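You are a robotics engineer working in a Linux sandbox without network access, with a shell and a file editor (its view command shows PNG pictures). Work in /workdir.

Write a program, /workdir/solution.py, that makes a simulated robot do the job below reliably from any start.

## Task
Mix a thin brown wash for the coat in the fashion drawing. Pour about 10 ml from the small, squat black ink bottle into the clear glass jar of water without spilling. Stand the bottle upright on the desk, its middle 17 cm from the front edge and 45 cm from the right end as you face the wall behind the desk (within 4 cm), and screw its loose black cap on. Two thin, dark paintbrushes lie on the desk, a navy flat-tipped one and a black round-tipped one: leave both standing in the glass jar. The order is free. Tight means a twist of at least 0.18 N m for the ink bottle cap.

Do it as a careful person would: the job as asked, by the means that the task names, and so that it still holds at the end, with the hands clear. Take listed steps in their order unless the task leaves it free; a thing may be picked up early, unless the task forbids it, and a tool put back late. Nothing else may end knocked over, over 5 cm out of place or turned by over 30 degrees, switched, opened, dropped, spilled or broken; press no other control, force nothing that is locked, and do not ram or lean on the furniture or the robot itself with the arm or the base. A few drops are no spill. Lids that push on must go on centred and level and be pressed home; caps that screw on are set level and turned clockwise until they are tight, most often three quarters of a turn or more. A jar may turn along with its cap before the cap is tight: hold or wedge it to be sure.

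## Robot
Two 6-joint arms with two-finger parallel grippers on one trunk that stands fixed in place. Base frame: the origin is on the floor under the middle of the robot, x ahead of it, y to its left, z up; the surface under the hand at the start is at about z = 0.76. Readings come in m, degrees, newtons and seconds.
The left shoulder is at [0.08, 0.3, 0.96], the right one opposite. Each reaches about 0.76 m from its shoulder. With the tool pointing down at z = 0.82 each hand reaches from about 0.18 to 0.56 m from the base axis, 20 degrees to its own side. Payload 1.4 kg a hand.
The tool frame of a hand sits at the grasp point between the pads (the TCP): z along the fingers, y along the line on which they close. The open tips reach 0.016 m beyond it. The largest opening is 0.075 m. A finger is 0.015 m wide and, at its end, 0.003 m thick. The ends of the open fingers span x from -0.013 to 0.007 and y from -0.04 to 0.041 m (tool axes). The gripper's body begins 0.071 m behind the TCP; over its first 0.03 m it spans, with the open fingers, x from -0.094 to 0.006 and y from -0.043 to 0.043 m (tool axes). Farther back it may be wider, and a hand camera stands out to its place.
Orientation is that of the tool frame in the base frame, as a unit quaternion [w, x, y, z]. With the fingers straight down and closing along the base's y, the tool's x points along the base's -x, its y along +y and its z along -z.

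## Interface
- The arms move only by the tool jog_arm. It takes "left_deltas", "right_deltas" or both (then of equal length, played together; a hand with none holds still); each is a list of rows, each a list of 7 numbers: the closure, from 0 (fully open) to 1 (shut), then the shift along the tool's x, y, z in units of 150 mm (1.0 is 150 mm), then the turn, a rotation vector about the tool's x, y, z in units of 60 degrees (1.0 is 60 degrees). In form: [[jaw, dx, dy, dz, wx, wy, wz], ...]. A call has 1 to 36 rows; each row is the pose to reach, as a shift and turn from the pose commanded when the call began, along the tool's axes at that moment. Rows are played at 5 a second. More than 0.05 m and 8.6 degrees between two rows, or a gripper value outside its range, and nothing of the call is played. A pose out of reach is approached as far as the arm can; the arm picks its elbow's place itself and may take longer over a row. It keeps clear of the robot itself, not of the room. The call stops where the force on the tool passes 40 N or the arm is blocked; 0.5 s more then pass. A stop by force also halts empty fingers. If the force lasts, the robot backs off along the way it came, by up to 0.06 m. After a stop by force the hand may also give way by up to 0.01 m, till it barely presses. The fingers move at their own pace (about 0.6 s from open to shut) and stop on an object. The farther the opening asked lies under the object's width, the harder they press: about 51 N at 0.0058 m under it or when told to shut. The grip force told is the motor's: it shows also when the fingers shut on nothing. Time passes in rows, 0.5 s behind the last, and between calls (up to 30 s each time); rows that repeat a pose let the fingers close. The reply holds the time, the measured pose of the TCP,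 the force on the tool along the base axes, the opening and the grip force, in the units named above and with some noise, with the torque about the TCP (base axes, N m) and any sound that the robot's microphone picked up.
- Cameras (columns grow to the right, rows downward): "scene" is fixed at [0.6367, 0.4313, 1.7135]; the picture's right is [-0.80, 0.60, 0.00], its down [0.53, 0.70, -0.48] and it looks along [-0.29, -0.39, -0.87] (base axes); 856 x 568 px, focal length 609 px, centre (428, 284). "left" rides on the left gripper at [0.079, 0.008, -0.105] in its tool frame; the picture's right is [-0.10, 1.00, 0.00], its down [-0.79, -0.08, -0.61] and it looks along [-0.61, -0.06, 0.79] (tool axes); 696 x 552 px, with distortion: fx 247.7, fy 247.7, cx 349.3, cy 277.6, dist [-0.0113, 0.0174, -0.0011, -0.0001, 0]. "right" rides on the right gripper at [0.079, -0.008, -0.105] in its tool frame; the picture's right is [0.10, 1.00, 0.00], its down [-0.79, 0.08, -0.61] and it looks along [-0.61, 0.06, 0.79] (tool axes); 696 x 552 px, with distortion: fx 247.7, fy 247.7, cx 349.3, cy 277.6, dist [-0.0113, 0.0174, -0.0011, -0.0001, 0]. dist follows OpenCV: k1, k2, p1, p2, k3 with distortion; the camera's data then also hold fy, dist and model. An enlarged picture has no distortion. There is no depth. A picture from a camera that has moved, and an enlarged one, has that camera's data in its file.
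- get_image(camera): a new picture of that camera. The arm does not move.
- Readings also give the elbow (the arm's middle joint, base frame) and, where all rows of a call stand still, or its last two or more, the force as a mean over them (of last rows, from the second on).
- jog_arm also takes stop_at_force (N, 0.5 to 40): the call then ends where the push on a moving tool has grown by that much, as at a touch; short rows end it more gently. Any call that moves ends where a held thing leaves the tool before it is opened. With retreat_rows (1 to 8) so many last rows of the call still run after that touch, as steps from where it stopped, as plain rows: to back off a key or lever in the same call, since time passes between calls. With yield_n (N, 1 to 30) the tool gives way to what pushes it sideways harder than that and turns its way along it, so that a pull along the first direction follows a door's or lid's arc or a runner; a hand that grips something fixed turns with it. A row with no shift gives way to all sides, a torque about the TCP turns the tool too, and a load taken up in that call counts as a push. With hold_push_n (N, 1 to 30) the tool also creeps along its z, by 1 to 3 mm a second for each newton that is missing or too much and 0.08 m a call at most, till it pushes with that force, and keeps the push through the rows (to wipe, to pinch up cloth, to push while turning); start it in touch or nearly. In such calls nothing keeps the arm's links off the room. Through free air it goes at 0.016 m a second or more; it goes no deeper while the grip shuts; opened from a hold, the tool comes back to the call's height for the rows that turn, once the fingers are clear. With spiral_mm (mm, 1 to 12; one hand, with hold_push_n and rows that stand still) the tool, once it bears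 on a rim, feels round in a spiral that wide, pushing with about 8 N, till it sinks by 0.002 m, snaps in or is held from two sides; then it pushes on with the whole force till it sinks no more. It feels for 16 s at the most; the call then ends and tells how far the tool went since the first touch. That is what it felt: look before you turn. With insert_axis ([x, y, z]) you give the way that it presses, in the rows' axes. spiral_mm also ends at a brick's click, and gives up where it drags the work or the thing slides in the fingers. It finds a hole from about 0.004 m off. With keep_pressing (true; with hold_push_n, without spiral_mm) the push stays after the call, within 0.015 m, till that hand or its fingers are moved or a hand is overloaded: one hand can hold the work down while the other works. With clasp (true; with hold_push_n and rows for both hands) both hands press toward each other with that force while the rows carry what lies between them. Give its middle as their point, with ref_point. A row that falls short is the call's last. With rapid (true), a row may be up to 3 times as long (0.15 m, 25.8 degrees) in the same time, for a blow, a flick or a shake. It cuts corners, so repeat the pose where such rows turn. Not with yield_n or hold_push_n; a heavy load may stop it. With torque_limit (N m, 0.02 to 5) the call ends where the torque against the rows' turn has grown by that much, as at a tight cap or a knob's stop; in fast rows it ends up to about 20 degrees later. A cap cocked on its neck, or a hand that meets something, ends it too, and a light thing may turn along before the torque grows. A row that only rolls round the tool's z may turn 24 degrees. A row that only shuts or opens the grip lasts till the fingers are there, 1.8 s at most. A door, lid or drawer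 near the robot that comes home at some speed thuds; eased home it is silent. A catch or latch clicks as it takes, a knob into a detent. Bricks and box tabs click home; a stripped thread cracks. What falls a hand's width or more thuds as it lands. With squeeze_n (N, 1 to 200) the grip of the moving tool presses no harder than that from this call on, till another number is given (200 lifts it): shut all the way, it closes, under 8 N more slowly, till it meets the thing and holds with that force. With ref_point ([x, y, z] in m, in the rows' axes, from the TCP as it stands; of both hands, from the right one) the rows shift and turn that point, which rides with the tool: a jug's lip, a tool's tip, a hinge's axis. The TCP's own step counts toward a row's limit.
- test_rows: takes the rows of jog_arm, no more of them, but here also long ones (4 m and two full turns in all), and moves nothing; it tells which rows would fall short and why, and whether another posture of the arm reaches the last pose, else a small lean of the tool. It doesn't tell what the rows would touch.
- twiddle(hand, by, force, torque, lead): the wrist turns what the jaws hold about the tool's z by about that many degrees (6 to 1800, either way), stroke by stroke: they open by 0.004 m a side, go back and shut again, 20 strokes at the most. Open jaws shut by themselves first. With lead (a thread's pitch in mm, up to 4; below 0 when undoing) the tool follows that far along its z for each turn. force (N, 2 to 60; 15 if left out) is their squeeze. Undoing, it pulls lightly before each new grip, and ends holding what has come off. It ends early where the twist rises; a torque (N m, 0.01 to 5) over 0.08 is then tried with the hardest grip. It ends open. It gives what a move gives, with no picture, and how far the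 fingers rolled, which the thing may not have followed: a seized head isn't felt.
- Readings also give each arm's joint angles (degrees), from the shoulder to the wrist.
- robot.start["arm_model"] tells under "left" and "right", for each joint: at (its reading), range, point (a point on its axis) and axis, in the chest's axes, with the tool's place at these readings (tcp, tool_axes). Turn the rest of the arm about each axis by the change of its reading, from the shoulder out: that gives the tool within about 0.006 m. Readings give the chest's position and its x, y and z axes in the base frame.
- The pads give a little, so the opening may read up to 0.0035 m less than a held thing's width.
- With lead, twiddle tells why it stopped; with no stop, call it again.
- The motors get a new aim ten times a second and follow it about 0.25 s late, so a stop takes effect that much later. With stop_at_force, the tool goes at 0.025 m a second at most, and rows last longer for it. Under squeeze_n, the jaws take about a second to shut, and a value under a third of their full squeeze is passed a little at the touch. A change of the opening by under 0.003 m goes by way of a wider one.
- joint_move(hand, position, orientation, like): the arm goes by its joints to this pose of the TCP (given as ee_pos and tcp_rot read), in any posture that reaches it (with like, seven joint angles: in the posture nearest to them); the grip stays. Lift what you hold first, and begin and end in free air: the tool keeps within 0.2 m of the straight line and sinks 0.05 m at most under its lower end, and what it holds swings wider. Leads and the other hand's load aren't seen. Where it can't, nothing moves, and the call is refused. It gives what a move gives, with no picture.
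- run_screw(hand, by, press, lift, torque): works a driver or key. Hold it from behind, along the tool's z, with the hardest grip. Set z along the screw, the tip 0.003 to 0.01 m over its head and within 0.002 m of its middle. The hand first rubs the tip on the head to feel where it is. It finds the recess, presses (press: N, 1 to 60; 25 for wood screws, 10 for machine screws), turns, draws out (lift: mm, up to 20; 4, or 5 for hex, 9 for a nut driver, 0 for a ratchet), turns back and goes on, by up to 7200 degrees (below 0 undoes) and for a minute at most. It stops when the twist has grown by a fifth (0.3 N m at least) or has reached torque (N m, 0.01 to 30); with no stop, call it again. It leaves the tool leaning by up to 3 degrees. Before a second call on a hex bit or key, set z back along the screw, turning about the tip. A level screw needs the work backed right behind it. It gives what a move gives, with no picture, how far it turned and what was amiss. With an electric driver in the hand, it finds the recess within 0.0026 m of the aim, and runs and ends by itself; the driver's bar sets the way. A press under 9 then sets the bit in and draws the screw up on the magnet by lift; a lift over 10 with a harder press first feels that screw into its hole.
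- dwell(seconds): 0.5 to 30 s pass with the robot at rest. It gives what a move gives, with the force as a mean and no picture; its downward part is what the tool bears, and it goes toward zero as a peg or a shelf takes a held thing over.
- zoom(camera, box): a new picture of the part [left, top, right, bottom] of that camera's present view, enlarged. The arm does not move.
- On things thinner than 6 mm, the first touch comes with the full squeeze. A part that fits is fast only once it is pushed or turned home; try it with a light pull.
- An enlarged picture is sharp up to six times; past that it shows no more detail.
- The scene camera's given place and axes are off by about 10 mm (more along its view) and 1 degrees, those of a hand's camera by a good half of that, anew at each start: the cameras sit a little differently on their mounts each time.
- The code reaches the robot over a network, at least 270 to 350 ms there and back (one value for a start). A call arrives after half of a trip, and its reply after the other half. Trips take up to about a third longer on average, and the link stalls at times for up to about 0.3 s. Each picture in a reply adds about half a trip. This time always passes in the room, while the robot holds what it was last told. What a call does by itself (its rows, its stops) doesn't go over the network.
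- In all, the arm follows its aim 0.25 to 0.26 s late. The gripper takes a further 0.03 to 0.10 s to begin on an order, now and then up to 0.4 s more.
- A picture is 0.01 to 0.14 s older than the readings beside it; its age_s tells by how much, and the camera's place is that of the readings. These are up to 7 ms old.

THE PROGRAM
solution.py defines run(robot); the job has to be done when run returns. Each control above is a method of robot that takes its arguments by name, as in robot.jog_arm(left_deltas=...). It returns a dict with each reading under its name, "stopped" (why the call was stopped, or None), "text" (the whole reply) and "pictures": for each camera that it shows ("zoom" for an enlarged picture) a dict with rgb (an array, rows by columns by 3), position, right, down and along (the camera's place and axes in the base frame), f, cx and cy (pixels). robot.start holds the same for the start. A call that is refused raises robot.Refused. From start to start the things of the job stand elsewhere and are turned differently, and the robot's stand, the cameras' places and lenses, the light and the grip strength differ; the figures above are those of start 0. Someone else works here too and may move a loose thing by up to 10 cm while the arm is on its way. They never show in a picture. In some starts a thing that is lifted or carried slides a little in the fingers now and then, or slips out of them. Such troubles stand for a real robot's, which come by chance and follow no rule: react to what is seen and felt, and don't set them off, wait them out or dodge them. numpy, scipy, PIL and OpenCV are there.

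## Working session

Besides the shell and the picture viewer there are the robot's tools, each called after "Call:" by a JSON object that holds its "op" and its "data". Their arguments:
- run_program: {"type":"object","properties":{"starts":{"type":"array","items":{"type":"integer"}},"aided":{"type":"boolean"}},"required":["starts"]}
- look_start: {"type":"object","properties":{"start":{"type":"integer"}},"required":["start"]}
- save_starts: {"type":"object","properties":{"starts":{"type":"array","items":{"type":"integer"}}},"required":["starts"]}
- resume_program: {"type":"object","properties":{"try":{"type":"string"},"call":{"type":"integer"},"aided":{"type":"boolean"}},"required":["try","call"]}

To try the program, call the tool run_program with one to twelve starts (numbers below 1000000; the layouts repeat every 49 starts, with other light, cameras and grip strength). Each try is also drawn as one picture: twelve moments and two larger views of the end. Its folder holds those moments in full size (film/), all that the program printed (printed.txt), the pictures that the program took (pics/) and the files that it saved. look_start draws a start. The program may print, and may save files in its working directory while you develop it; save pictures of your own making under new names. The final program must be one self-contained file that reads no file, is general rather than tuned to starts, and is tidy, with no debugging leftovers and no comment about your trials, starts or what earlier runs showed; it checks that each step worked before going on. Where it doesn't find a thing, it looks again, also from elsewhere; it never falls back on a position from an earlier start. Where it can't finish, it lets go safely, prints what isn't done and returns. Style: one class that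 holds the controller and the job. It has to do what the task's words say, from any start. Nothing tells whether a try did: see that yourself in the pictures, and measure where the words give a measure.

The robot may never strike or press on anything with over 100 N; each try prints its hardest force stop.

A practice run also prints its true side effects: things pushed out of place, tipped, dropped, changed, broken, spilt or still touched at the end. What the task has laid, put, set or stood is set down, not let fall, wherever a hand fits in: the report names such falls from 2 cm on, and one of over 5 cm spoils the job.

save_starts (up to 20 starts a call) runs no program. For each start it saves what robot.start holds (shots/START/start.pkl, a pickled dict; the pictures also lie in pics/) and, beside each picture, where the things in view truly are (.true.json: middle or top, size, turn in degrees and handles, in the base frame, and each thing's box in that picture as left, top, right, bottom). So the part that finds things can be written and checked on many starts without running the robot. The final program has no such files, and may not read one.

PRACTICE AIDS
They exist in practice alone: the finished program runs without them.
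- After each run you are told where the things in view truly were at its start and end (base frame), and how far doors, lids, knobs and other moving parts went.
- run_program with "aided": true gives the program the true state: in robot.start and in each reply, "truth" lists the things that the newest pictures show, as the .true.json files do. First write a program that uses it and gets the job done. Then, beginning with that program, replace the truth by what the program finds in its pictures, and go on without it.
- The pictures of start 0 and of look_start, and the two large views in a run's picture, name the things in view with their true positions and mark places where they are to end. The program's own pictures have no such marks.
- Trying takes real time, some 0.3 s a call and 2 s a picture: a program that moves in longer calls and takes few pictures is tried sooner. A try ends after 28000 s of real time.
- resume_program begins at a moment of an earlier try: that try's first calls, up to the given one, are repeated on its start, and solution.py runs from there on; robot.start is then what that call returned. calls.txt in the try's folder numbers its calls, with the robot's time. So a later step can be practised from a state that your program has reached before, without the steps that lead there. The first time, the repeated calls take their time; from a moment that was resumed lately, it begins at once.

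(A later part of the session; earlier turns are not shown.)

View /workdir/view/a.png

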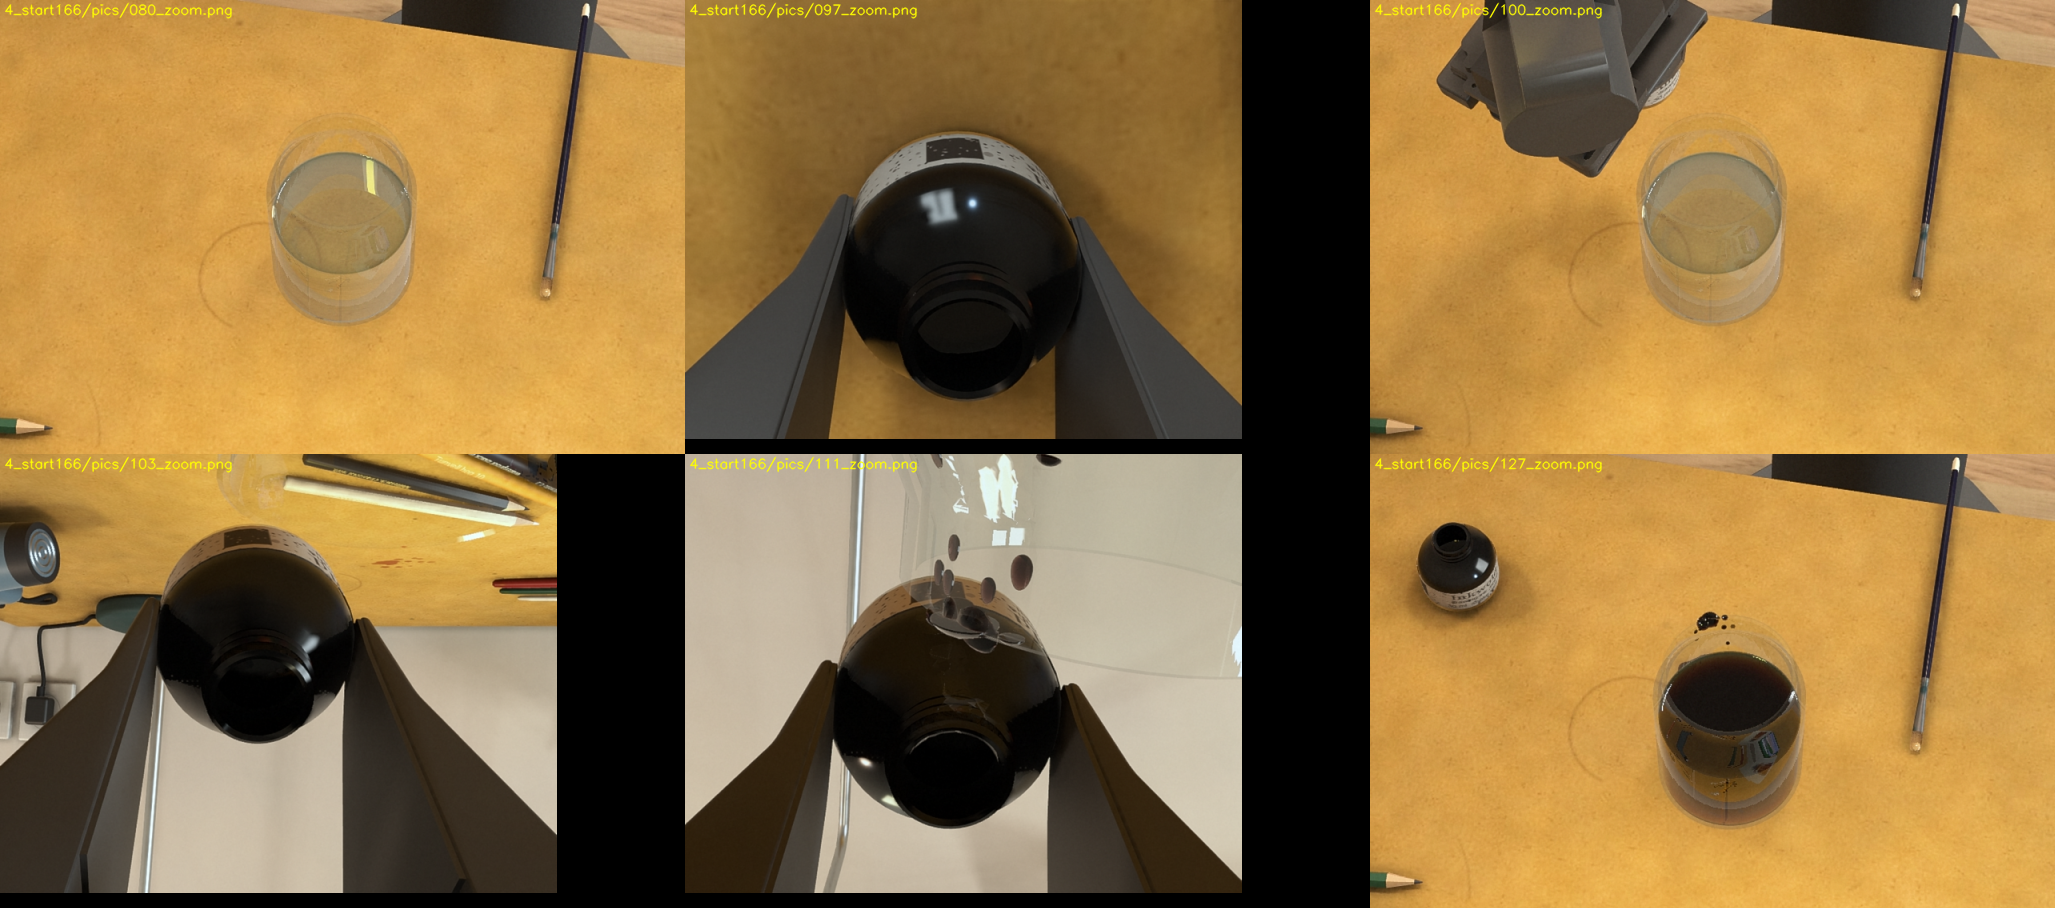

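```bash
cd /workdir; grep -B6 -A1 "JAR MOVED" runs/*/printed.txt | cut -c1-220 | head -120; cat dev/full.py
```

```text
runs/034_start166/printed.txt-DUMP start_cap100 after call 100 t 252.9
runs/034_start166/printed.txt-[100 253s] > start_cap
runs/034_start166/printed.txt-[100 253s] > drag_cap left
runs/034_start166/printed.txt-[101 253s] jar 1 [27.3 14.7 -0. ]
runs/034_start166/printed.txt-[101 253s] > observe right
runs/034_start166/printed.txt-[106 270s] jar 2 [27.4 14.6 -0. ]
runs/034_start166/printed.txt:[106 270s] JAR MOVED [ 0.495 -0.037  0.76 ] ([0.496, -0.03, 0.814], -121.0, 0)
runs/034_start166/printed.txt-[110 279s] close left cap  sup 0.51 [-1.5  1.6 -1.3] [ 0.  0. -0.] at [0.713 0.035 0.759] tilt 0.0 ([0.714, 0.042, 0.766], -90.0, 180)

def run(robot):
    job = resumed(Talk, robot)[0] if robot.start['time_s'] > 1 else Talk(robot)
    job.t0, job.troubles = robot.start['time_s'], 0
    try: job.work()
    except Exception: traceback.print_exc(file=__import__('sys').stdout, limit=-2)
    job.say('END', job.done, np.round(apply(inv(job.desk), job.where['bottle'][:3, 3]), 3) if 'bottle' in job.where else None)
```

```bash
cd /workdir; cat dev/devbase.py; cat src/42_things.py
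```

```text
# ================= dev harness
import pickle, time, traceback, os


def START0():
    return pickle.load(open('/workdir/shots/0/start.pkl', 'rb'))


class Slim(pickle.Pickler):
    def reducer_override(self, o):
        if isinstance(o, SimpleNamespace) and hasattr(o, 'rgb'):
            return SimpleNamespace, (), {k: v for k, v in vars(o).items() if not (isinstance(v, np.ndarray) and v.shape[:2] == o.rgb.shape[:2] and k not in ('rgb', 'clear'))}
        return NotImplemented


def views_in(o):
    if isinstance(o, SimpleNamespace) and hasattr(o, 'rgb'): yield o
    elif isinstance(o, dict):
        for v in o.values(): yield from views_in(v)
    elif isinstance(o, (list, tuple)):
        for v in o: yield from views_in(v)


def fatten(v):
    if not hasattr(v, 'light'):
        for k, x in vars(make_view(dict(rgb=v.rgb, f=v.f, cx=0, cy=0), v.T)).items():
            if not hasattr(v, k): setattr(v, k, x)


class Dev(InkWash):
    count = 0
    log = None

    def call(self, name, **a):
        r = super().call(name, **a)
        self.count += 1
        if self.log is not None and 'left_ee_pos' in r:
            self.log.append(dict(n=self.count, name=name, args={k: v for k, v in a.items() if 'deltas' not in k},
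                                 r={k: v for k, v in r.items() if k not in ('pictures',)},
                                 aim={h: np.array(self.aim[h]) for h in SIDE}))
        return r

    def dump(self, name, **extra):
        d = {k: v for k, v in vars(self).items() if k not in ('robot',)}
        d['count'] = self.count
        d['plan'] = None
        with open(name + '.pkl', 'wb') as f:
            Slim(f).dump((d, extra))
        print('DUMP', name, 'after call', self.count, 't', self.now['time_s'])

    @classmethod
    def restore(cls, robot, path):
        self = cls.__new__(cls)
        d, extra = pickle.load(open(path, 'rb'))
        d.pop('lead', None); d.pop('load', None); d.setdefault('command', dict(d['aim']))
        InkWash.__init__(self, SimpleNamespace(start=START0())); d.pop('plan'); vars(self).update(d)
        for v in views_in((d, extra)): fatten(v)
        self.fixes = [SimpleNamespace(hand=v.hand, q=v.q, slack=v.slack, T=v.T, **vars(v.match)) if hasattr(v, 'match') else v for v in self.fixes]
        self.robot = robot
        return self, extra


def save(name, view):
    cv2.imwrite(name + '.png', np.ascontiguousarray(view.rgb[..., ::-1]))

def tru(reply, *names):
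    return [t for t in reply.get('truth', []) if any(n in t['name'] for n in names)]

np.set_printoptions(precision=3, suppress=True, linewidth=200)


def setup(robot, path):
    job, ex = Dev.restore(robot, path); job.log = []
    views = ex['tiles'] + ex['views']
    job.desk = find_desk([ex['whole']] + views)[0]; job.floor = DESK + 0.008
    pl = search_plan(job.desk, 0.002)
    job.water = find_jar(views, pl); job.jar = on_desk(job.water); job.bottle = find_bottle(views, pl)
    job.cap = find_cap(views, search_plan(job.desk, 0.001))
    job.posts = dict(jar=(job.jar, 0.042, DESK + 0.11), bottle=(job.bottle, 0.024, DESK + 0.05))
    desk, known = from_above(views, job.plan, 0.004, ('desk',))
    lit = ((desk < 0.5) & known & (np.linalg.norm(job.plan.points - job.cap, axis=-1) > 0.0165)).astype(np.float32)
    job.litter = cv2.GaussianBlur(lit, (0, 0), 1.5)
    return job


def marked(name, view, T, profile):
    im = np.ascontiguousarray(view.rgb[..., ::-1]).copy()
    for p in project(view, outline(view, T, profile)[0]): cv2.circle(im, tuple(int(x) for x in np.clip(p + .5, -99, 9999)), 1, (0, 255, 0), -1)
    cv2.imwrite(name + '.png', im)


def close(job, name, hand, T, spread, profile=CAP, more=()):
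    v = job.zoom(hand, job.camera(hand), around(apply(T, profile[-1, 1] / 2 * EZ), profile[:, 0].max() + 0.015), 116)
    N, sup = fit_shape([v, *more], T, profile, spread, 0.005)
    marked(name, v, N, profile); D = inv(T) @ N
    print(name, 'sup %.2f' % sup, D[:3, 3] * 1000, turn_of(D[:3, :3]))
    return N


def state(job, h, tag='', names=('ink bottle',)):
    r = job.now; T = job.tcp(h)
    print(tag, 'p', np.round(T[:3, 3] * 1000, 1), 'yaw %.1f tilt %.1f' % (heading_of(T[:3, 0]), np.degrees(np.arccos(-T[2, 2]))), 'lead', np.round(job.lead(h), 2), 'F', r.get(h + '_mean force', r[h + '_force']), 'M', r[h + '_torque'], r['stopped'] or '',
          [(t['centre'], t['yaw'], t['tilt']) for t in tru(r, *names)], [l for l in r['text'].split('\n') if 'sound' in l or 'heard' in l])


def key_of(r): return np.r_[r['time_s'] / 1000, r['left_ee_pos'], r['right_ee_pos']]


def resumed(cls, robot):
    import glob
    k = key_of(robot.start)
    best = min(glob.glob('/workdir/runs/*/*.key'), key=lambda f: (round(np.abs(np.loadtxt(f) - k).max(), 5), -os.path.getmtime(f)))
    print('resuming', best, np.abs(np.loadtxt(best) - k).max())
    job, ex = cls.restore(robot, best[:-4] + '.pkl'); job.log = None
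    return job, ex


TRUE = {'bottle': 'ink bottle', 'cap': 'ink bottle cap', 'jar': 'jar of clean water', 'black brush': 'black round brush', 'navy brush': 'navy flat brush'}


class Talk(Dev):
    shots = 0
    def say(self, *a): print('[%d %.0fs]' % (self.count, self.now['time_s']), *a)
    def dump(self, name, **extra):
        vars(self).pop('last', None)
        super().dump(name, **extra); np.savetxt(name + '.key', key_of(self.now))
    def call(self, name, **a):
        r = super().call(name, **a)
        for l in r.get('text', '').split('\n'):
            if 'sound' in l.lower() or 'heard' in l or 'microphone' in l: self.say('SOUND', l)
        if r.get('stopped'): self.say('STOPPED', r['stopped'])
        if r.get('truth') and 'pictures' in r and r['pictures']: self.truth = {t['name']: t for t in r['truth']}
        return r
    def true(self, name):
        t = getattr(self, 'truth', {}).get(TRUE[name]); return t and (t['centre'], t.get('yaw'), t.get('tilt'))
    def zoom(self, *a):
        self.last = super().zoom(*a); return self.last
    def close_up(self, hand, name, T, *a, **k):
        global fit_shape
        real, got = fit_shape, []
        def spy(*a, **k): r = real(*a, **k); got.append((a[0], *r)); return r
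        fit_shape = spy
        try: N = super().close_up(hand, name, T, *a, **k)
        finally: fit_shape = real
        for views, M, sup in got:
            D = inv(T) @ M
            for i, v in enumerate(views): marked('c%03d_%d_%s' % (self.count, i, name[:5]), v, M, self.shape(name))
            self.say('close', hand, name, 'held' if self.held[hand] and self.held[hand].name == name else '', 'sup %.2f' % sup, np.round(D[:3, 3] * 1000, 1), np.round(turn_of(D[:3, :3]), 1), 'at', np.round(M[:3, 3], 4), 'tilt %.1f' % tilt_of(M), self.true(name) or '')
        return N
    def jar_in_place(self, *a):
        global find_jar
        real, b = find_jar, self.surface()
        def spy(views, *a): w = real(views, *a); self.say('jar', len(views), None if w is None else np.round((w - b) * 1000, 1)); return w
        find_jar = spy
        try: d = super().jar_in_place(*a)
        finally: find_jar = real
        if not d: self.say('JAR MOVED', np.round(self.place('jar'), 4), self.true('jar') or '')
        return d
    def hangs_true(self, hand):
        global find_swivel
        real, name = find_swivel, self.held[hand].name
        def spy(views, tool, held, along):
            w = real(views, tool, held, along)
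            with open('swivel%03d.pkl' % self.count, 'wb') as f: Slim(f).dump((views, tool, held, along))
            sc = rod_scores(views, tool @ pivot(rot(EY, np.arange(-100, 100, 0.5)), TIP * EZ) @ held, along)
            self.say('swivel', [v.hand for v in views], w, 'best %.2f at %.1f' % (sc.max(), sc.argmax() / 2 - 100), 'open', self.opening(hand), 'believed', np.round(apply(tool @ held, BRUSHES[name][3] / 2 * EZ), 3), 'tilt %.0f' % tilt_of(tool @ held), self.true(name) or '')
            return w
        find_swivel = spy
        try: return super().hangs_true(hand)
        finally: find_swivel = real
    def ink_has_arrived(self, *a):
        d = super().ink_has_arrived(*a); self.say('ink arrived', d); return d
    def settle(self, hand, T, tolerance=0.0008, *a, **k):
        d = super().settle(hand, T, tolerance, *a, **k)
        if d > tolerance + 0.0005: self.say('UNSETTLED', hand, '%.1f' % (d * 1000), np.round((T - self.tcp(hand))[:3, 3] * 1000, 1), 'q', np.round(self.joints(hand), 1), 'lead', np.round(self.lead(hand), 1), 'F', self.now[hand + '_force'], self.now['text'][:150].split('\n')[0])
        return d
    def hold(self, hand, name, *a, **k):
        try: return super().hold(hand, name, *a, **k)
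        finally: self.say('hold', hand, name, self.opening(hand), self.now[hand + '_finger_force'], 'lean %.0f' % tilt_of(self.tcp(hand)), 'F', self.now[hand + '_force'])
    def grip(self, hand, opening, *a, **k):
        r = super().grip(hand, opening, *a, **k)
        if opening == 0: self.say('shut', hand, r, self.now[hand + '_finger_force'], 'tip z %.1f' % (apply(self.tcp(hand), TIP * EZ)[2] * 1000 - 760))
        return r
    def twist(self, hand):
        m = super().twist(hand); o = OTHER[hand]
        if getattr(self, 'said', None) != self.count:
            self.say('twist %.2f other %.2f' % (m, self.now[o + '_torque'][2]), 'lead', np.round(self.lead(hand), 1), np.round(self.lead(o), 1), 'F', self.now[hand + '_force'], self.now[o + '_force'], 'M', self.now[hand + '_torque'], 'open', self.opening(hand), self.opening(o))
        self.said = self.count
        return m
    def bear_down(self, hand, force):
        super().bear_down(hand, force); h = self.held[hand]
        self.say('press', force, self.now[hand + '_force'], 'M', self.now[hand + '_torque'], 'z %.1f' % (((self.tcp(hand) @ h.T) if h else self.tcp(hand))[2, 3] * 1000 - 760))
    def tip(self, hand, *a):
        super().tip(hand, *a); self.say('tip', a, '%.1f' % self.tipped(hand), 'lip', np.round((apply(self.tcp(hand) @ self.held[hand].T, LIP) - self.place('jar')) * 1000, 1))
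    def take_stock(self, views):
        if self.level: self.dump('stock%03d' % self.count, views=views)
        super().take_stock(views); self.say('stock', {k: np.round(T[:3, 3], 3).tolist() for k, T in self.where.items()}, 'level %.4f' % (self.level or 0), 'cap z', self.where['cap'][2, 2] if 'cap' in self.where else None)
    def see_standing(self, name):
        n = super().see_standing(name); self.say('standing', name, n, n and 'tilt %.0f' % tilt_of(self.standing[name])); return n
    def attempt(self, step, *a):
        if self.now['time_s'] - self.t0 > LIMIT: raise SystemError('time')
        def logged(*a):
            try: step(*a)
            except Exception:
                traceback.print_exc(file=__import__('sys').stdout, limit=-4); raise
        super().attempt(logged, *a)
        if self.troubled:
            self.troubles += 1; self.dump('trouble%03d' % self.count)
            if self.troubles > TROUBLES: raise SystemError('troubles')
        return not self.troubled
    def recover(self):
        try: super().recover()
        except Exception:
            traceback.print_exc(file=__import__('sys').stdout, limit=-4); raise


def staged(name):
    def method(self, *a, **k):
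        if name in STAGES: self.dump('%s%03d' % (name, self.count))
        self.say('>', name, *[x for x in a if isinstance(x, str)])
        return getattr(super(Talk, self), name)(*a, **k)
    setattr(Talk, name, method)
STAGES = ('pour', 'start_cap', 'run_cap_down', 'tighten_cap', 'stand_bottle', 'stand_brush')
for _n in STAGES + ('pick', 'put', 'drag_cap', 'hand_over', 'lay_cap_on', 'turn_cap', 'carry', 'let_go', 'look_around', 'check_bottle', 'observe'): staged(_n)
LIMIT, TROUBLES = 1500, 4


def pixel_size(view, points):
    return np.linalg.norm(points - view.T[:3, 3], axis=-1) / view.f


def shown(view, points, posts=()):
    """Whether a view shows points: within the picture, not behind an arm and not behind one of the posts."""
    seen = sample(view.clear, project(view, points)) > 0.99
    for centre, radius, top in posts:
        ray = view.T[:3, 3] - points
        share = ((centre - points)[..., :2] * ray[..., :2]).sum(-1) / (ray[..., :2] ** 2).sum(-1)
        share = np.clip(share, 0, np.maximum((top - points[..., 2]) / np.maximum(ray[..., 2], 1e-3), 0))
        seen &= np.linalg.norm((points + share[..., None] * ray - centre)[..., :2], axis=-1) > radius
    return seen


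def from_above(views, plan, height, names, posts=()):
    """The views' images on a level plane, averaged by their sharpness there, and where any view shows it."""
    count = np.zeros(plan.points.shape[:2], np.float32)
    total = np.zeros((len(names),) + count.shape, np.float32)
    for view in views:
        images = [layer(view, name) for name in names]
        for i, j in product(*(range(0, size, 160) for size in count.shape)):
            part = np.s_[i:i + 160, j:j + 160]
            p = plan.points[part] + height * EZ
            if shown(view, p[::8, ::8]).any():
                steep, uv = unit(view.T[:3, 3] - p)[..., 2], project(view, p)
                weight = shown(view, p, posts) * (steep > 0.3) * steep ** 2 / (footprint(view, p) * 1000 + 0.7) ** 2
                count[part] += weight
                for sums, image in zip(total, images):
                    sums[part] += weight * sample(image, uv)
    return *(total / np.maximum(count, 1e-6)), count > 0.01


def ring_mean(image, known, plan, inner, outer):
    """Means over a ring around each cell; zero where too little of the ring is known."""
    steps = np.arange(-int(outer / plan.step), int(outer / plan.step) + 1) * plan.step
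    radius = np.hypot(steps[:, None], steps)
    kernel = ((radius >= inner) & (radius <= outer)).astype(np.float32)
    total, count = (cv2.filter2D(a.astype(np.float32), -1, kernel / kernel.sum(), borderType=cv2.BORDER_CONSTANT)
                    for a in (image * known, known))
    return total / np.maximum(count, 0.75)


def peaks(score, plan, least, count=4):
    tops = np.argwhere((score == ndimage.maximum_filter(score, int(0.04 / plan.step))) & (score > least) & plan.allowed)
    return [plan.points[i, j] for i, j in sorted(tops, key=lambda cell: -score[tuple(cell)])[:count]]


def rod(begin, end, radius=BRUSH_RADIUS):
    return np.array([(0, begin), (radius, begin), (radius, end), (0, end)])


def outline(view, T, profile):
    """Points on the outline of a turned shape at T, and the directions that lead out of it across the view."""
    eye = apply(inv(T), view.T[:3, 3])
    out = unit(np.diff(profile, axis=0)[:, ::-1] * (1, -1))
    around = rot(EZ, np.arange(0, 360, 6.0))[:, :, 0]
    facing = out[:, :1] * (around @ eye - profile[:-1, :1]) + out[:, 1:] * (eye[2] - profile[:-1, 1:]) > 0
    convex = out[:-1, 0] * out[1:, 1] - out[:-1, 1] * out[1:, 0] > 0
    i, j = np.nonzero((facing[:-1] != facing[1:]) & convex[:, None])
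    parts = [(profile[i + 1], out[i] + out[i + 1], around[j], np.cross(EZ, around[j]))]
    for a, b, n in zip(profile, profile[1:], out):
        cosine = (n @ a - n[1] * eye[2]) / (n[0] * np.hypot(*eye[:2]) + 1e-12)
        for side in (-1, 1) if abs(cosine) < 1 else ():
            way = rot(EZ, heading_of(eye) + side * np.degrees(np.arccos(cosine)))[:, 0]
            places = np.linspace(a, b, 3 + int(np.linalg.norm(b - a) / 0.0013))[1:-1]
            tangent = (b - a)[0] * way + (b - a)[1] * EZ
            parts.append((places, *(np.tile(v, (len(places), 1)) for v in (n, way, tangent))))
    place, normal, way, tangent = (np.concatenate(column) for column in zip(*parts))
    points = place[:, :1] * way + place[:, 1:] * EZ
    across = unit(np.cross(points - eye, tangent))
    across *= np.sign((across * (normal[:, :1] * way + normal[:, 1:] * EZ)).sum(1))[:, None]
    sight = (points + 0.001 * across)[:, None] + unit(points - eye)[:, None] * np.linspace(-0.05, 0.05, 41)[:, None]
    free = np.all(np.hypot(sight[..., 0], sight[..., 1]) >= np.interp(sight[..., 2], *profile[1:-1].T[::-1], 0, 0), 1)
    return apply(T, points[free]), across[free] @ T[:3, :3].T


def edges(view, image, points, across, reach, least):
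    """How far along the given directions an image falls most steeply; NaN where it falls by less than least."""
    pixel = np.median(pixel_size(view, points))
    step = max(pixel / 2, reach / 30, 0.00012)
    n = int(reach / step) + 1
    uv = project(view, points[:, None] + np.arange(-n - 4, n + 5)[:, None] * step * across[:, None])
    values = sample(image, uv)
    fall = -ndimage.gaussian_filter1d(values, 1.3, order=1)[:, 3:-3]
    k = 1 + np.argmax(fall[:, 1:-1] * (1 - 0.4 * np.linspace(-1, 1, 2 * n + 1) ** 2), axis=1)
    rows = np.arange(len(k))
    a, b, c = (fall[rows, k + d] for d in (-1, 0, 1))
    offset = (k - n - 1 + np.clip((a - c) / np.minimum(2 * (a - 2 * b + c), -1e-9), -0.5, 0.5)) * step
    visible = sample(view.clear, uv)[rows[:, None], k[:, None] + np.arange(7)].min(1) > 0.99
    return np.where(visible & (values[rows, k] - values[rows, k + 6] > least), offset, np.nan), visible, pixel


def fit_shape(views, T, profile, spread, reach, image='dark', least=0.3):
    """Moves a turned shape onto its outline in the views, by turns and shifts along its own axes whose likely
    sizes are spread (degrees, mm). Gives its pose and the share of the visible outline that was found."""
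    spread, moved, found, total = np.maximum(spread, 1e-4), np.zeros(6), 0, 0
    for scale in (1, 0.6, 0.35, 0.2, 0.2):
        rows, found, total = [], 0, 0
        for view in views:
            points, across = outline(view, T, profile)
            if shown(view, points).sum() < 6:
                continue
            offset, visible, pixel = edges(view, layer(view, image), points, across, max(reach * scale, 0.0012), least)
            good, noise = ~np.isnan(offset), np.hypot(0.25, 500 * pixel)
            local, way = apply(inv(T), points[good]) * 1000, across[good] @ T[:3, :3]
            rows.append(np.c_[np.radians(np.cross(local, way)), way, offset[good] * 1000] / noise)
            found += (np.abs(offset[good]) < 0.0006 + 0.5 * pixel).sum() / noise
            total += max(visible.sum(), 0.4 * len(points)) / noise
        if sum(map(len, rows)) < 12:
            return T, 0.0
        rows, x = np.concatenate(rows), np.zeros(6)
        for _ in range(8):
            miss = rows[:, 6] - rows[:, :6] @ x
            weight = 0.2 / (1 + (miss / max(1.5 * np.median(np.abs(miss)), 0.7)) ** 2) ** 2
            J = rows[:, :6] * weight[:, None]
            x = np.linalg.solve(J.T @ rows[:, :6] + np.diag(spread ** -2.0), J.T @ rows[:, 6] - moved / spread ** 2)
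        T, moved = T @ pose(turned(x[:3]), x[3:] / 1000), moved + x
    return T, found / total


def best_place(fits, needed):
    T, support = max(fits, key=lambda fit: fit[1], default=(None, 0))
    return T[:3, 3] if support > needed else None


def find_bottle(views, plan, profile, posts=()):
    """The foot of the ink bottle: a black dome with desk around it."""
    dark, desk, known = from_above(views, plan, 0.028, ('dark', 'desk'), posts)
    score = np.minimum(ring_mean(dark, known, plan, 0, 0.014), ring_mean(dark, known, plan, 0.014, 0.02))
    score *= 1 - ring_mean(dark, known, plan, 0.028, 0.038)
    score *= np.minimum(ring_mean(desk, known, plan, 0.032, 0.05) / 0.35, 1)
    return best_place([fit_shape(views, pose(p=place), profile, (0, 0, 0, 10, 10, 0), 0.007)
                       for place in peaks(score, plan, 0.45)], 0.5)


def find_cap(views, plan, posts=()):
    """The pose of the cap, a low black ring, with z toward its opening, in which a pale liner shows."""
    dark, desk, known = from_above(views, plan, 0.007, ('dark', 'desk'), posts)
    score = ring_mean(dark, known, plan, 0.006, 0.0125) * (1 - ring_mean(dark, known, plan, 0.017, 0.023))
    score *= np.minimum(ring_mean(desk, known, plan, 0.018, 0.032) / 0.3, 1)
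    foot = best_place([fit_shape(views, pose(p=place), CAP, (0, 0, 0, 10, 10, 0), 0.005)
                       for place in peaks(score, plan, 0.42)], 0.45)
    if foot is None:
        return None
    inside = make_plan(foot - 0.012, foot + 0.012, 0.0005)
    bright, radius = from_above(views, inside, 0.008, ('bright',))[0], np.linalg.norm(inside.points - foot, axis=-1)
    open_up = bright[radius < 0.004].mean() - bright[np.abs(radius - 0.0095) < 0.0015].mean() > 0.18
    return pose(p=foot) if open_up else cap_at(foot + CAP_HEIGHT * EZ)


def find_clear_water(views, plan, level, guesses):
    """Clear water shows as a surface that is greyer than the desk seen through the glass around it."""
    places = list(guesses)
    for height in (0.045, 0.06, 0.075) if level is None else (level - DESK,):
        watery, desk, known = from_above(views, plan, height, ('watery', 'desk'))
        score = ring_mean(watery, known, plan, 0, 0.034) * (1 - ring_mean(watery, known, plan, 0.043, 0.065))
        score *= np.minimum(ring_mean(desk, known, plan, 0.05, 0.08) / 0.35, 1)
        places += [place + height * EZ for place in peaks(score, plan, 0.3, 3)]
    spread = (0, 0, 0, 10, 10, 10 if level is None else 0.5)
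    return best_place([fit_shape(views, pose(p=place), SURFACE, spread, 0.012, 'pale', 0.06) for place in places], 0.35)


def find_inky_water(views, plan, level):
    """Inky water shows as a dark body, from its surface down to the desk."""
    score = 1
    for height in (0.01, level - DESK):
        inky, desk, known = from_above(views, plan, height, ('inky', 'desk'))
        score = score * ring_mean(inky, known, plan, 0, WATER_RADIUS)
        score *= np.minimum(ring_mean(desk * (1 - inky), known, plan, 0.045, 0.07) / 0.2, 1)
    body = rod(DESK + 0.004 - level, 0.002, WATER_RADIUS + 0.0005)
    return best_place([fit_shape(views, pose(p=on_desk(place, level - DESK)), body, (0, 0, 0, 4, 4, 0), 0.005, 'inky')
                       for place in peaks(score, plan, 0.45, 2)], 0.25)


def find_jar(views, plan, level=None, guesses=()):
    """The middle of the surface of the water in the jar."""
    water = None if level is None else find_inky_water(views, plan, level)
    return find_clear_water(views, plan, level, guesses) if water is None else water


def lying(point, direction):
    """The frame of a brush that lies on the desk: z along it, x up."""
    direction = unit(direction * (1, 1, 0))
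    return pose(np.c_[EZ, np.cross(direction, EZ), direction], on_desk(point, BRUSH_RADIUS))


def rod_pattern(views, T, along, posts=()):
    """Along a frame's z: the brightness across a thin rod against its background, how much paler its middle is,
    and where these are known."""
    points = apply(T, along[:, None] * EZ)
    offsets = np.array([-7, -6, -3.4, -1.4, -0.7, 0, 0.7, 1.4, 3.4, 6, 7]) / 1000
    total, count = np.zeros((2, len(along), len(offsets))), np.zeros(len(along))
    for view in views:
        across = np.cross(T[:3, 2], unit(points - view.T[:3, 3]))
        strip = points[:, None] + offsets[:, None] * unit(across)[:, None]
        bright, pale = (sample(image, project(view, strip)) for image in (view.bright, view.pale))
        behind = np.minimum(bright[:, :2].mean(1), bright[:, -2:].mean(1))
        weight = shown(view, strip, posts).all(1) * (behind > 0.5) * np.linalg.norm(across, axis=1)
        weight = weight / (pixel_size(view, points) * 1000 + 0.4) ** 3
        total += weight[:, None] * np.array([bright / np.maximum(behind, 0.5)[:, None], pale])
        count += weight
    bright, pale = total / np.maximum(count, 1e-9)[:, None]
    return bright[:, 2:-2], pale[:, 4:-4].mean(1) - pale[:, [0, -1]].max(1), count > 0.02


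def match_brush(views, T, name, reach, posts=()):
    """Slides a brush's pattern along a frame's z. Gives the frame at the bristles' tip and the length that fits."""
    ferrule, handle, end, length = BRUSHES[name]
    along = np.arange(-reach - 0.015, reach + length + 0.015, 0.001)
    across, pale, known = rod_pattern(views, T, along, posts)
    core = ndimage.uniform_filter1d(across[:, 2:-2].mean(1), 3)
    dark = np.clip((0.62 - across[:, 1:-1].min(1)) / 0.12, -1, 1)
    if (known & (dark > 0)).sum() < 50:
        return T, -1.0
    thin = np.clip((across[:, [0, -1]].mean(1) - 0.68) / 0.08, -1, 1)
    metal = np.minimum((core - np.percentile(core[known & (dark > 0)], 40) - 0.06) / 0.06,
                       np.maximum(pale - 0.25, 0.72 - core) / 0.1)
    signs = (np.minimum(-dark, 0), np.zeros(len(along)), np.clip(metal, -1, 1), np.minimum(dark, thin),
             np.clip((core - 1.2) / 0.15, -1, 1))
    s = np.arange(-0.015, length + 0.0145, 0.001)
    part = np.select([s < -0.002, s < ferrule, s < handle, s < end, s < length], range(5), 0)
    sums = np.array([np.correlate(sign * known, 1.0 * (part == k), 'valid') for k, sign in enumerate(signs)]) / 1000
    gain = ndimage.uniform_filter1d((2, 0, 1.5, 1, 1.5) @ sums, 3)
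    k = np.argmax(gain)
    return T @ pose(p=(along[k] + 0.015) * EZ), gain[k] if sums[2, k] > -0.004 else 0.0


def align_brush(views, T, name, reach):
    return fit_shape(views, T, rod(*BRUSHES[name][1:3]), (3, 0, 0, 0, 4, 0), reach, least=0.2)[0]


def find_brushes(views, plan, names, posts=()):
    """The frames of brushes on the desk, by name: thin dark rods with a paler ferrule at the bristles' end."""
    bright, known = from_above(views, plan, BRUSH_RADIUS, ('bright',), posts)
    bright = np.where(known, np.minimum(bright, 1), 0).astype(np.float32)
    beside = cv2.morphologyEx(bright, cv2.MORPH_CLOSE, cv2.getStructuringElement(cv2.MORPH_ELLIPSE, (11, 11)))
    thin = ((bright < 0.72 * beside) & (beside > 0.65) & known & plan.allowed).astype(np.uint8)
    segments = cv2.HoughLinesP(thin, 1, np.pi / 360, 35, minLineLength=45, maxLineGap=6)
    ends = [plan.points[s[1::2], s[0::2]] for s in ([] if segments is None else segments.reshape(-1, 4))]
    lines, fits = [], {name: [(0.1, None, name)] for name in names}
    for a, b in sorted(ends, key=lambda pair: -np.linalg.norm(pair[0] - pair[1])):
        if len(lines) > 24 or any(np.all(np.abs(apply(inv(T), [a, b])[:, 1:]) < (0.005, 0.16)) for T in lines):
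            continue
        half = np.linalg.norm(b - a) / 2
        line = fit_shape(views, lying((a + b) / 2, b - a), rod(-half, half), (4, 0, 0, 0, 4, 0), 0.004, least=0.2)[0]
        lines.append(line)
        for name, way in product(names, (line[:3, 2], -line[:3, 2])):
            T, gain = match_brush(views, lying(line[:3, 3] - 0.1 * way, way), name, 0.1, posts)
            if sample(plan.allowed, cells(plan, apply(T, [(0, 0, 0.02), (0, 0, 0.06)]))).all():
                fits[name].append((gain, T, len(lines)))
    choices = [choice for choice in product(*fits.values()) if len({fit[2] for fit in choice}) == len(choice)]
    best = max(choices, key=lambda choice: sum(fit[0] for fit in choice))
    return {name: align_brush(views, T, name, 0.002) for name, (_, T, _) in zip(names, best) if T is not None}


def rod_scores(views, poses, along):
    """For many poses, how many views show a thin dark rod all along a stretch of z, less those that show none."""
    points = apply(poses, along[:, None] * EZ)
    score = np.zeros(points.shape[:2])
    for view in views:
        size = 2 * int(0.006 / pixel_size(view, points.mean((0, 1)))) + 3
        disc = cv2.getStructuringElement(cv2.MORPH_ELLIPSE, (size, size))
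        beside = cv2.morphologyEx(view.bright, cv2.MORPH_CLOSE, disc)
        thin = cv2.dilate(np.clip(2.5 - 3 * view.bright / beside, 0, 1), np.ones((size // 4,) * 2))
        sign = (2 * cv2.GaussianBlur(thin, (0, 0), size / 10) - 1) * (view.clear & (beside > 0.45))
        score += sample(sign, project(view, points))
    return np.minimum(*(half.mean(1) for half in np.array_split(score, 2, axis=1)))


def find_standing(views, jar, name):
    """The frame of a brush that stands in the jar, leaning on the rim; it is known by how far its handle reaches."""
    azimuth, skew, tilt = grid(np.arange(0, 360, 3), np.arange(-48, 49, 4), np.arange(4, 36, 1.0))
    R = rot(EZ, azimuth + skew) @ rot(EY, tilt)
    rim = jar + (JAR_MOUTH - BRUSH_RADIUS) * rot(EZ, azimuth)[..., 0] + JAR_HEIGHT * EZ
    tips = rim - R[..., 2] * (JAR_HEIGHT - JAR_FLOOR) / R[:, 2, 2:]
    poses = pose(R, tips)[np.linalg.norm((tips - jar)[:, :2], axis=1) < WATER_RADIUS + 0.002]
    score = rod_scores(views, poses, BRUSHES[name][2] - np.linspace(0.005, 0.05, 12))
    return poses[np.argmax(score)] if score.max() > 1.2 else None


def find_swivel(views, tool, held, along):
    """The angle by which a held brush has swivelled about the fingers' line; None if the views leave it open."""
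    angles = np.arange(-75, 75, 0.5)
    score = rod_scores(views, tool @ pivot(rot(EY, angles), TIP * EZ) @ held, along)
    fits = angles[score > max(score.max() - 0.2, 0.5)]
    return fits.mean() if len(fits) and np.ptp(fits) < 12 else None
```

```bash
cd /workdir; for s in 193; do grep -v "DUMP\|twist\| press \|> let_go\|shut " runs/034_start$s/printed.txt | cut -c1-230; done
```

```text
[57 128s] stock {'jar': [0.468, -0.055, 0.76], 'bottle': [0.532, -0.299, 0.76], 'cap': [0.716, 0.045, 0.76], 'black brush': [0.452, 0.272, 0.762], 'navy brush': [0.468, 0.072, 0.762]} level 0.8222 cap z 1.0
[57 128s] > pour
[57 128s] > pick right bottle
[58 128s] jar 1 [-0.3  0.7  0.1]
[63 166s] close right bottle  sup 0.94 [ 1.4  0.3 -1.4] [ 0. -0. -0.] at [ 0.533 -0.298  0.759] tilt 0.0 ([0.53, -0.301, 0.784], -92.0, 0)
[69 174s] close right bottle  sup 0.77 [-0.1 -0.1  0.2] [ 0.  0. -0.] at [ 0.533 -0.299  0.759] tilt 0.0 ([0.53, -0.301, 0.784], -92.0, 0)
[77 184s] UNSETTLED right 1.9 [1.9 0.4 0.4] q [-7.9 55.6 70.1 57.5 -8.  98.7] lead [ 0.1  0.8 -0.3  0.4 -0.2 -0.1] F [0.6, 0.0, 1.6] time_s: 184.2
[78 187s] hold right bottle 0.0446 51.4 lean 8 F [-0.1, 0.1, 1.1]
[79 187s] close right bottle held sup 0.85 [-0.9 -0.1  0.4] [ 0.  0. -0.] at [ 0.531 -0.297  0.759] tilt 0.1 ([0.528, -0.3, 0.784], -92.0, 0)
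[81 193s] STOPPED stopped in row 11 (right hand): the held thing left the tool; the commanded pose is now the measured one
Traceback (most recent call last):
  File "solution.py", line 1887, in pour
    if self.tip_out(hand, self.pick(hand, 'bottle', grasp)) or self.pours > 1:
       ~~~~~~~~~~~~^^^^^^^^^^^^^^^^^^^^^^^^^^^^^^^^^^^^^^^^
  File "solution.py", line 1858, in tip_out
    heading = self.bring_to_jar(hand)
  File "solution.py", line 1850, in bring_to_jar
    self.travel(hand, self.pouring(hand, self.held[hand], heading, np.zeros(())), level=True, speed=0.7)
    ~~~~~~~~~~~^^^^^^^^^^^^^^^^^^^^^^^^^^^^^^^^^^^^^^^^^^^^^^^^^^^^^^^^^^^^^^^^^^^^^^^^^^^^^^^^^^^^^^^^^
  File "solution.py", line 1191, in travel
    raise RuntimeError(f'the {hand} hand was stopped: {stopped}')
RuntimeError: the right hand was stopped: stopped in row 11 (right hand): the held thing left the tool; the commanded pose is now the measured one
Trouble: the right hand was stopped: stopped in row 11 (right hand): the held thing left the tool; the commanded pose is now the measured one.
[84 200s] > pour
[84 200s] > look_around
[123 289s] stock {'jar': [0.406, 0.558, 0.76], 'bottle': [0.478, -0.253, 0.76], 'cap': [0.715, 0.045, 0.76], 'black brush': [0.451, 0.273, 0.762], 'navy brush': [0.468, 0.072, 0.762]} level 0.8222 cap z 1.0
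[123 289s] > carry bottle
[123 289s] > pick right bottle
[124 289s] jar 1 None
[124 289s] > observe left
[129 322s] jar 2 None
[129 322s] > observe left
[134 334s] jar 3 None
Traceback (most recent call last):
  File "solution.py", line 2572, in method
    return getattr(super(Talk, self), name)(*a, **k)
           ~~~~~~~~~~~~~~~~~~~~~~~~~~~~~~~~^^^^^^^^^
  File "solution.py", line 1724, in pick
    self.jar_in_place(OTHER[hand])
    ~~~~~~~~~~~~~~~~~^^^^^^^^^^^^^
  File "solution.py", line 2506, in jar_in_place
    try: d = super().jar_in_place(*a)
             ~~~~~~~~~~~~~~~~~~~~^^^^
  File "solution.py", line 1550, in jar_in_place
    raise RuntimeError('the jar is not where it was')
RuntimeError: the jar is not where it was
Trouble: the jar is not where it was.
[136 337s] > pour
[136 337s] > look_around
[175 432s] stock {'jar': [0.468, -0.055, 0.76], 'bottle': [0.478, -0.253, 0.76], 'cap': [0.715, 0.045, 0.76], 'black brush': [0.451, 0.272, 0.762], 'navy brush': [0.468, 0.072, 0.762]} level 0.8222 cap z 1.0
[175 432s] > pick right bottle
[176 432s] jar 1 [-0.3  0.7  0.1]
[181 463s] close right bottle  sup 0.90 [ 1.2 -0.1 -1.1] [ 0.  0. -0.] at [ 0.479 -0.253  0.759] tilt 0.0 ([0.476, -0.255, 0.784], -74.0, 0)
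[185 469s] close right bottle  sup 0.84 [ 0.5  0.2 -0. ] [ 0. -0. -0.] at [ 0.48  -0.253  0.759] tilt 0.0 ([0.476, -0.255, 0.784], -74.0, 0)
[188 475s] hold right bottle 0.0439 50.8 lean 8 F [0.2, 0.6, 2.6]
[189 475s] close right bottle held sup 0.88 [0.7 0.  0.2] [-0.  0. -0.] at [ 0.479 -0.254  0.759] tilt 0.0 ([0.477, -0.255, 0.784], -74.0, 0)
[192 481s] > observe left
[197 497s] jar 1 [0.4 0.9 0.1]
[198 502s] tip (np.float64(-45.0), 55, 0.6) 54.6 lip [  3.2  -3.7 153.8]
[199 502s] close right bottle held sup 0.88 [-2.4 -0.1  1.6] [0. 0. 0.] at [ 0.501 -0.088  0.893] tilt 54.6 ([0.487, -0.076, 0.907], -7.0, 53)
[200 507s] tip (np.float64(-45.0), 0, 0.6) 0.6 lip [-67.9 -43.6 160.3]
[200 507s] > put right
[202 514s] close right bottle held sup 0.94 [ 1.  -0.   2.1] [0. 0. 0.] at [ 0.477 -0.249  0.79 ] tilt 0.5 ([0.475, -0.251, 0.814], 105.0, 1)
[210 527s] close right bottle  sup 0.83 [0.4 0.  0. ] [-0.  0. -0.] at [ 0.478 -0.253  0.759] tilt 0.0 ([0.475, -0.256, 0.784], 105.0, 0)
[211 534s] > pour
[211 534s] > pick right bottle
[212 534s] jar 1 [-0.3  0.7  0.1]
[216 542s] close right bottle  sup 0.89 [ 0.  -0.  -0.3] [ 0. -0.  0.] at [ 0.478 -0.253  0.759] tilt 0.0 ([0.475, -0.256, 0.784], 105.0, 0)
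[220 549s] close right bottle  sup 0.84 [ 0.  -0.4  0.7] [-0. -0. -0.] at [ 0.478 -0.253  0.759] tilt 0.0 ([0.475, -0.256, 0.784], 105.0, 0)
[224 556s] hold right bottle 0.0439 50.6 lean 8 F [-0.7, 0.1, 2.7]
[225 556s] close right bottle held sup 0.87 [-0.   0.  -0.2] [-0.  0. -0.] at [ 0.477 -0.253  0.759] tilt 0.2 ([0.475, -0.255, 0.784], 105.0, 0)
[228 562s] > observe left
[233 579s] jar 1 [ 0.9 -0.6  0.2]
[234 583s] tip (np.float64(-45.0), 55, 0.6) 54.7 lip [  3.7  -3.9 155.9]
[235 583s] close right bottle held sup 0.85 [-0.2 -0.1  0.3] [ 0.  0. -0.] at [ 0.503 -0.09   0.896] tilt 54.7 ([0.489, -0.078, 0.91], 173.0, 55)
[236 587s] tip (np.float64(-45.0), 68, 0.3) 67.6 lip [  3.6  -2.5 146.9]
[241 594s] tip (np.float64(-45.0), 90.5, 0.5) 90.2 lip [  4.2  -3.1 126.9]
[243 598s] close right bottle held sup 0.83 [ 0.1 -0.  -0.3] [-0.  0. -0.] at [ 0.506 -0.092  0.897] tilt 89.9 ([0.489, -0.079, 0.898], -135.0, 90)
[244 605s] tip (np.float64(-45.0), 0, 0.6) 0.4 lip [-67.5 -43.  160.2]
[244 605s] > put right
[247 616s] close right bottle held sup 0.86 [-0.7  0.   3.6] [-0. -0.  0.] at [ 0.39  -0.202  0.794] tilt 0.8 ([0.387, -0.204, 0.819], -30.0, 3)
[255 629s] close right bottle  sup 0.68 [ 1.6  0.1 -0.7] [ 0.  0. -0.] at [ 0.389 -0.205  0.759] tilt 0.0 ([0.385, -0.208, 0.784], -30.0, 0)
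[257 638s] ink arrived True
[257 638s] > start_cap
[257 638s] > drag_cap left
[258 638s] jar 1 [-0.1  1.2 -0. ]
[262 647s] close left cap  sup 0.71 [-2.7 -0.2 -0.7] [-0.  0.  0.] at [0.712 0.045 0.759] tilt 0.0 ([0.714, 0.042, 0.766], -90.0, 180)
[272 675s] close left cap  sup 0.86 [-0.7 -3.5  0. ] [-0. -0.  0.] at [0.643 0.068 0.759] tilt 0.0 ([0.643, 0.065, 0.766], -90.0, 180)
[272 675s] > pick left cap
[273 675s] jar 1 [-0.   1.2 -0. ]
[276 682s] close left cap  sup 0.80 [-0.4  1.1 -0.5] [-0.  0. -0.] at [0.643 0.069 0.759] tilt 0.0 ([0.643, 0.065, 0.766], -90.0, 180)
[285 694s] close left cap  sup 0.92 [ 1.  -2.3  1.1] [-0. -0.  0.] at [0.644 0.067 0.76 ] tilt 0.0 ([0.643, 0.065, 0.766], -90.0, 180)
[293 704s] UNSETTLED left 3.2 [-2.   0.4 -2.3] q [-16.2  70.   45.7  27.6  29.6  32.8] lead [ 0.2 -0.5  0.4 -0.1 -0.1  0.2] F [-0.5, 0.0, -0.9] time_s: 703.5
[294 706s] hold left cap 0.0256 45.8 lean 43 F [-2.4, 0.8, 0.6]
[295 706s] close left cap held sup 0.91 [-1.4 -0.3 -0.5] [ 0. -0.  0.] at [0.645 0.069 0.759] tilt 0.3 ([0.645, 0.065, 0.766], -90.0, 180)
[296 709s] > hand_over left
[298 717s] close left cap held sup 0.96 [ 0.8 -0.  -0.1] [-0. -0. -0.] at [0.411 0.136 0.906] tilt 67.3 ([0.411, 0.139, 0.903], -28.0, 68)
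[300 724s] close left cap held sup 0.93 [ 0.2 -0.  -0. ] [-0. -0.  0.] at [0.411 0.136 0.905] tilt 67.4 ([0.411, 0.139, 0.903], -28.0, 68)
[305 734s] hold right cap 0.0257 45.4 lean 67 F [-1.5, -1.1, 2.3]
[308 744s] > lay_cap_on right
[310 750s] close right cap held sup 1.00 [1.7 0.1 5.9] [-0.  0.  0.] at [ 0.388 -0.204  0.874] tilt 0.3 ([0.386, -0.209, 0.871], 60.0, 1)
[312 750s] close right bottle  sup 0.89 [-0.2  0.6  0.5] [-0. -0.  0.] at [ 0.388 -0.206  0.759] tilt 0.0 ([0.385, -0.208, 0.784], -30.0, 0)
[314 754s] close right bottle  sup 0.64 [-0.   0.1 -0.3] [ 0.  0. -0.] at [ 0.388 -0.206  0.759] tilt 0.0 ([0.385, -0.208, 0.784], -30.0, 0)
[321 765s] > turn_cap right
[326 781s] > run_cap_down
[329 789s] close right bottle  sup 0.85 [0.  1.4 0.6] [-0. -0.  0.] at [ 0.387 -0.205  0.761] tilt 0.0 ([0.384, -0.207, 0.784], -34.0, 0)
[332 795s] close right bottle  sup 0.74 [ 0.3 -0.4  1.2] [-0. -0. -0.] at [ 0.387 -0.205  0.762] tilt 0.0 ([0.384, -0.207, 0.784], -34.0, 0)
[334 800s] hold right cap 0.0257 42.2 lean 0 F [0.5, -0.4, 2.1]
[334 800s] > turn_cap right
[340 816s] close right bottle  sup 0.93 [ 0.6 -1.  -1. ] [-0. -0. -0.] at [ 0.39  -0.203  0.759] tilt 0.0 ([0.388, -0.206, 0.784], -87.0, 0)
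[340 816s] > tighten_cap
[342 821s] jar 1 [-0.   1.2 -0. ]
[346 830s] close left bottle  sup 0.73 [-1.  -1.5  0.4] [ 0. -0.  0.] at [ 0.389 -0.205  0.759] tilt 0.0 ([0.388, -0.206, 0.784], -87.0, 0)
[350 839s] close right bottle  sup 0.73 [ 0.3  0.9 -0.5] [-0.  0. -0.] at [ 0.39  -0.204  0.759] tilt 0.0 ([0.388, -0.206, 0.784], -87.0, 0)
[354 846s] close right bottle  sup 1.00 [ 0.  -0.1 -2.4] [ 0.  0. -0.] at [ 0.39  -0.204  0.756] tilt 0.0 ([0.388, -0.206, 0.784], -87.0, 0)
[381 895s] close right bottle  sup 0.95 [-0.8 -0.8 -1.6] [-0. -0.  0.] at [ 0.389 -0.205  0.755] tilt 0.0 ([0.388, -0.207, 0.784], -71.0, 0)
[383 908s] > stand_bottle
[383 908s] > carry bottle
[383 908s] > pick right bottle
[384 908s] jar 1 [-0.   1.2 -0. ]
[387 915s] close right bottle  sup 0.93 [ 0.7 -1.   2.6] [ 0.  0. -0.] at [ 0.39  -0.206  0.757] tilt 0.0 ([0.388, -0.207, 0.784], -71.0, 0)
[389 919s] close right bottle  sup 0.92 [-0.1  0.4  1.5] [0. 0. 0.] at [ 0.389 -0.205  0.759] tilt 0.0 ([0.388, -0.207, 0.784], -71.0, 0)
[393 926s] hold right bottle 0.0445 50.3 lean 0 F [0.4, -1.2, -0.3]
[394 926s] close right bottle held sup 0.95 [-1.2 -0.   0.7] [-0. -0. -0.] at [ 0.389 -0.204  0.76 ] tilt 0.3 ([0.387, -0.207, 0.784], -71.0, 0)
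[395 929s] > put right
[397 932s] close right bottle held sup 0.95 [-0.1  0.   0.1] [-0.  0.  0.] at [ 0.471 -0.145  0.792] tilt 0.3 ([0.471, -0.148, 0.818], -41.0, 1)
[408 949s] close right bottle  sup 0.97 [-0.4 -0.  -0.2] [0. 0. 0.] at [ 0.469 -0.144  0.759] tilt 0.0 ([0.468, -0.147, 0.784], -41.0, 0)
[408 949s] > stand_brush black brush
[408 949s] > pick left black brush
[410 957s] jar 1 [-0.   1.2 -0. ]
[414 964s] close left black brush  sup 0.76 [-0.  -0.5  0.4] [ 0.1 -0.   0. ] at [0.452 0.273 0.762] tilt 90.0 ([0.53, 0.27, 0.763], 90.0, 90)
[426 981s] UNSETTLED left 5.5 [5.1 0.2 0.1] q [-2.4 69.4 40.8 58.7  1.3 -4.7] lead [ 0.1 -0.6  0.4 -0.1 -0.3  0.2] F [11.5, -0.8, -0.7] time_s: 981.2
[429 987s] hold left black brush 0.0029 31.3 lean 8 F [0.1, 0.1, 0.3]
[433 1000s] swivel [None] -0.75 best 0.99 at -0.5 open 0.0029 believed [ 0.468 -0.061  0.968] tilt 7 ([0.467, -0.063, 0.967], 0.0, 7)
[434 1000s] jar 1 [-0.1  1.2 -0. ]
[440 1020s] > observe right
[443 1027s] > observe right
[448 1041s] standing black brush True tilt 21
[448 1041s] > stand_brush navy brush
[448 1041s] > pick right navy brush
[449 1041s] jar 1 [-1.7  4.4 -0. ]
[454 1058s] close right navy brush  sup 0.81 [ 0.   0.7 -1.1] [-0.  0. -0.] at [0.469 0.073 0.762] tilt 90.0 ([0.369, 0.07, 0.763], -90.0, 90)
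[463 1074s] hold right navy brush 0.0032 31.3 lean 20 F [0.4, 0.4, 0.5]
[467 1087s] swivel [None] -0.25 best 0.99 at 0.0 open 0.0032 believed [ 0.463 -0.042  0.983] tilt 8 ([0.463, -0.044, 0.983], 106.0, 7)
[468 1087s] jar 1 [-1.6  4.5  0. ]
[472 1098s] > observe right
[475 1102s] > observe right
[480 1115s] standing navy brush True tilt 33
[480 1115s] > check_bottle
[481 1115s] > stand_bottle
The job is done.
[481 1115s] END {'cap on', 'bottle in its place', 'navy brush in the jar', 'desk surveyed', 'bottle seen in its place', 'ink poured', 'black brush in the jar', 'cap screwed down', 'cap tight'} [0.169 0.45  0.759]
```

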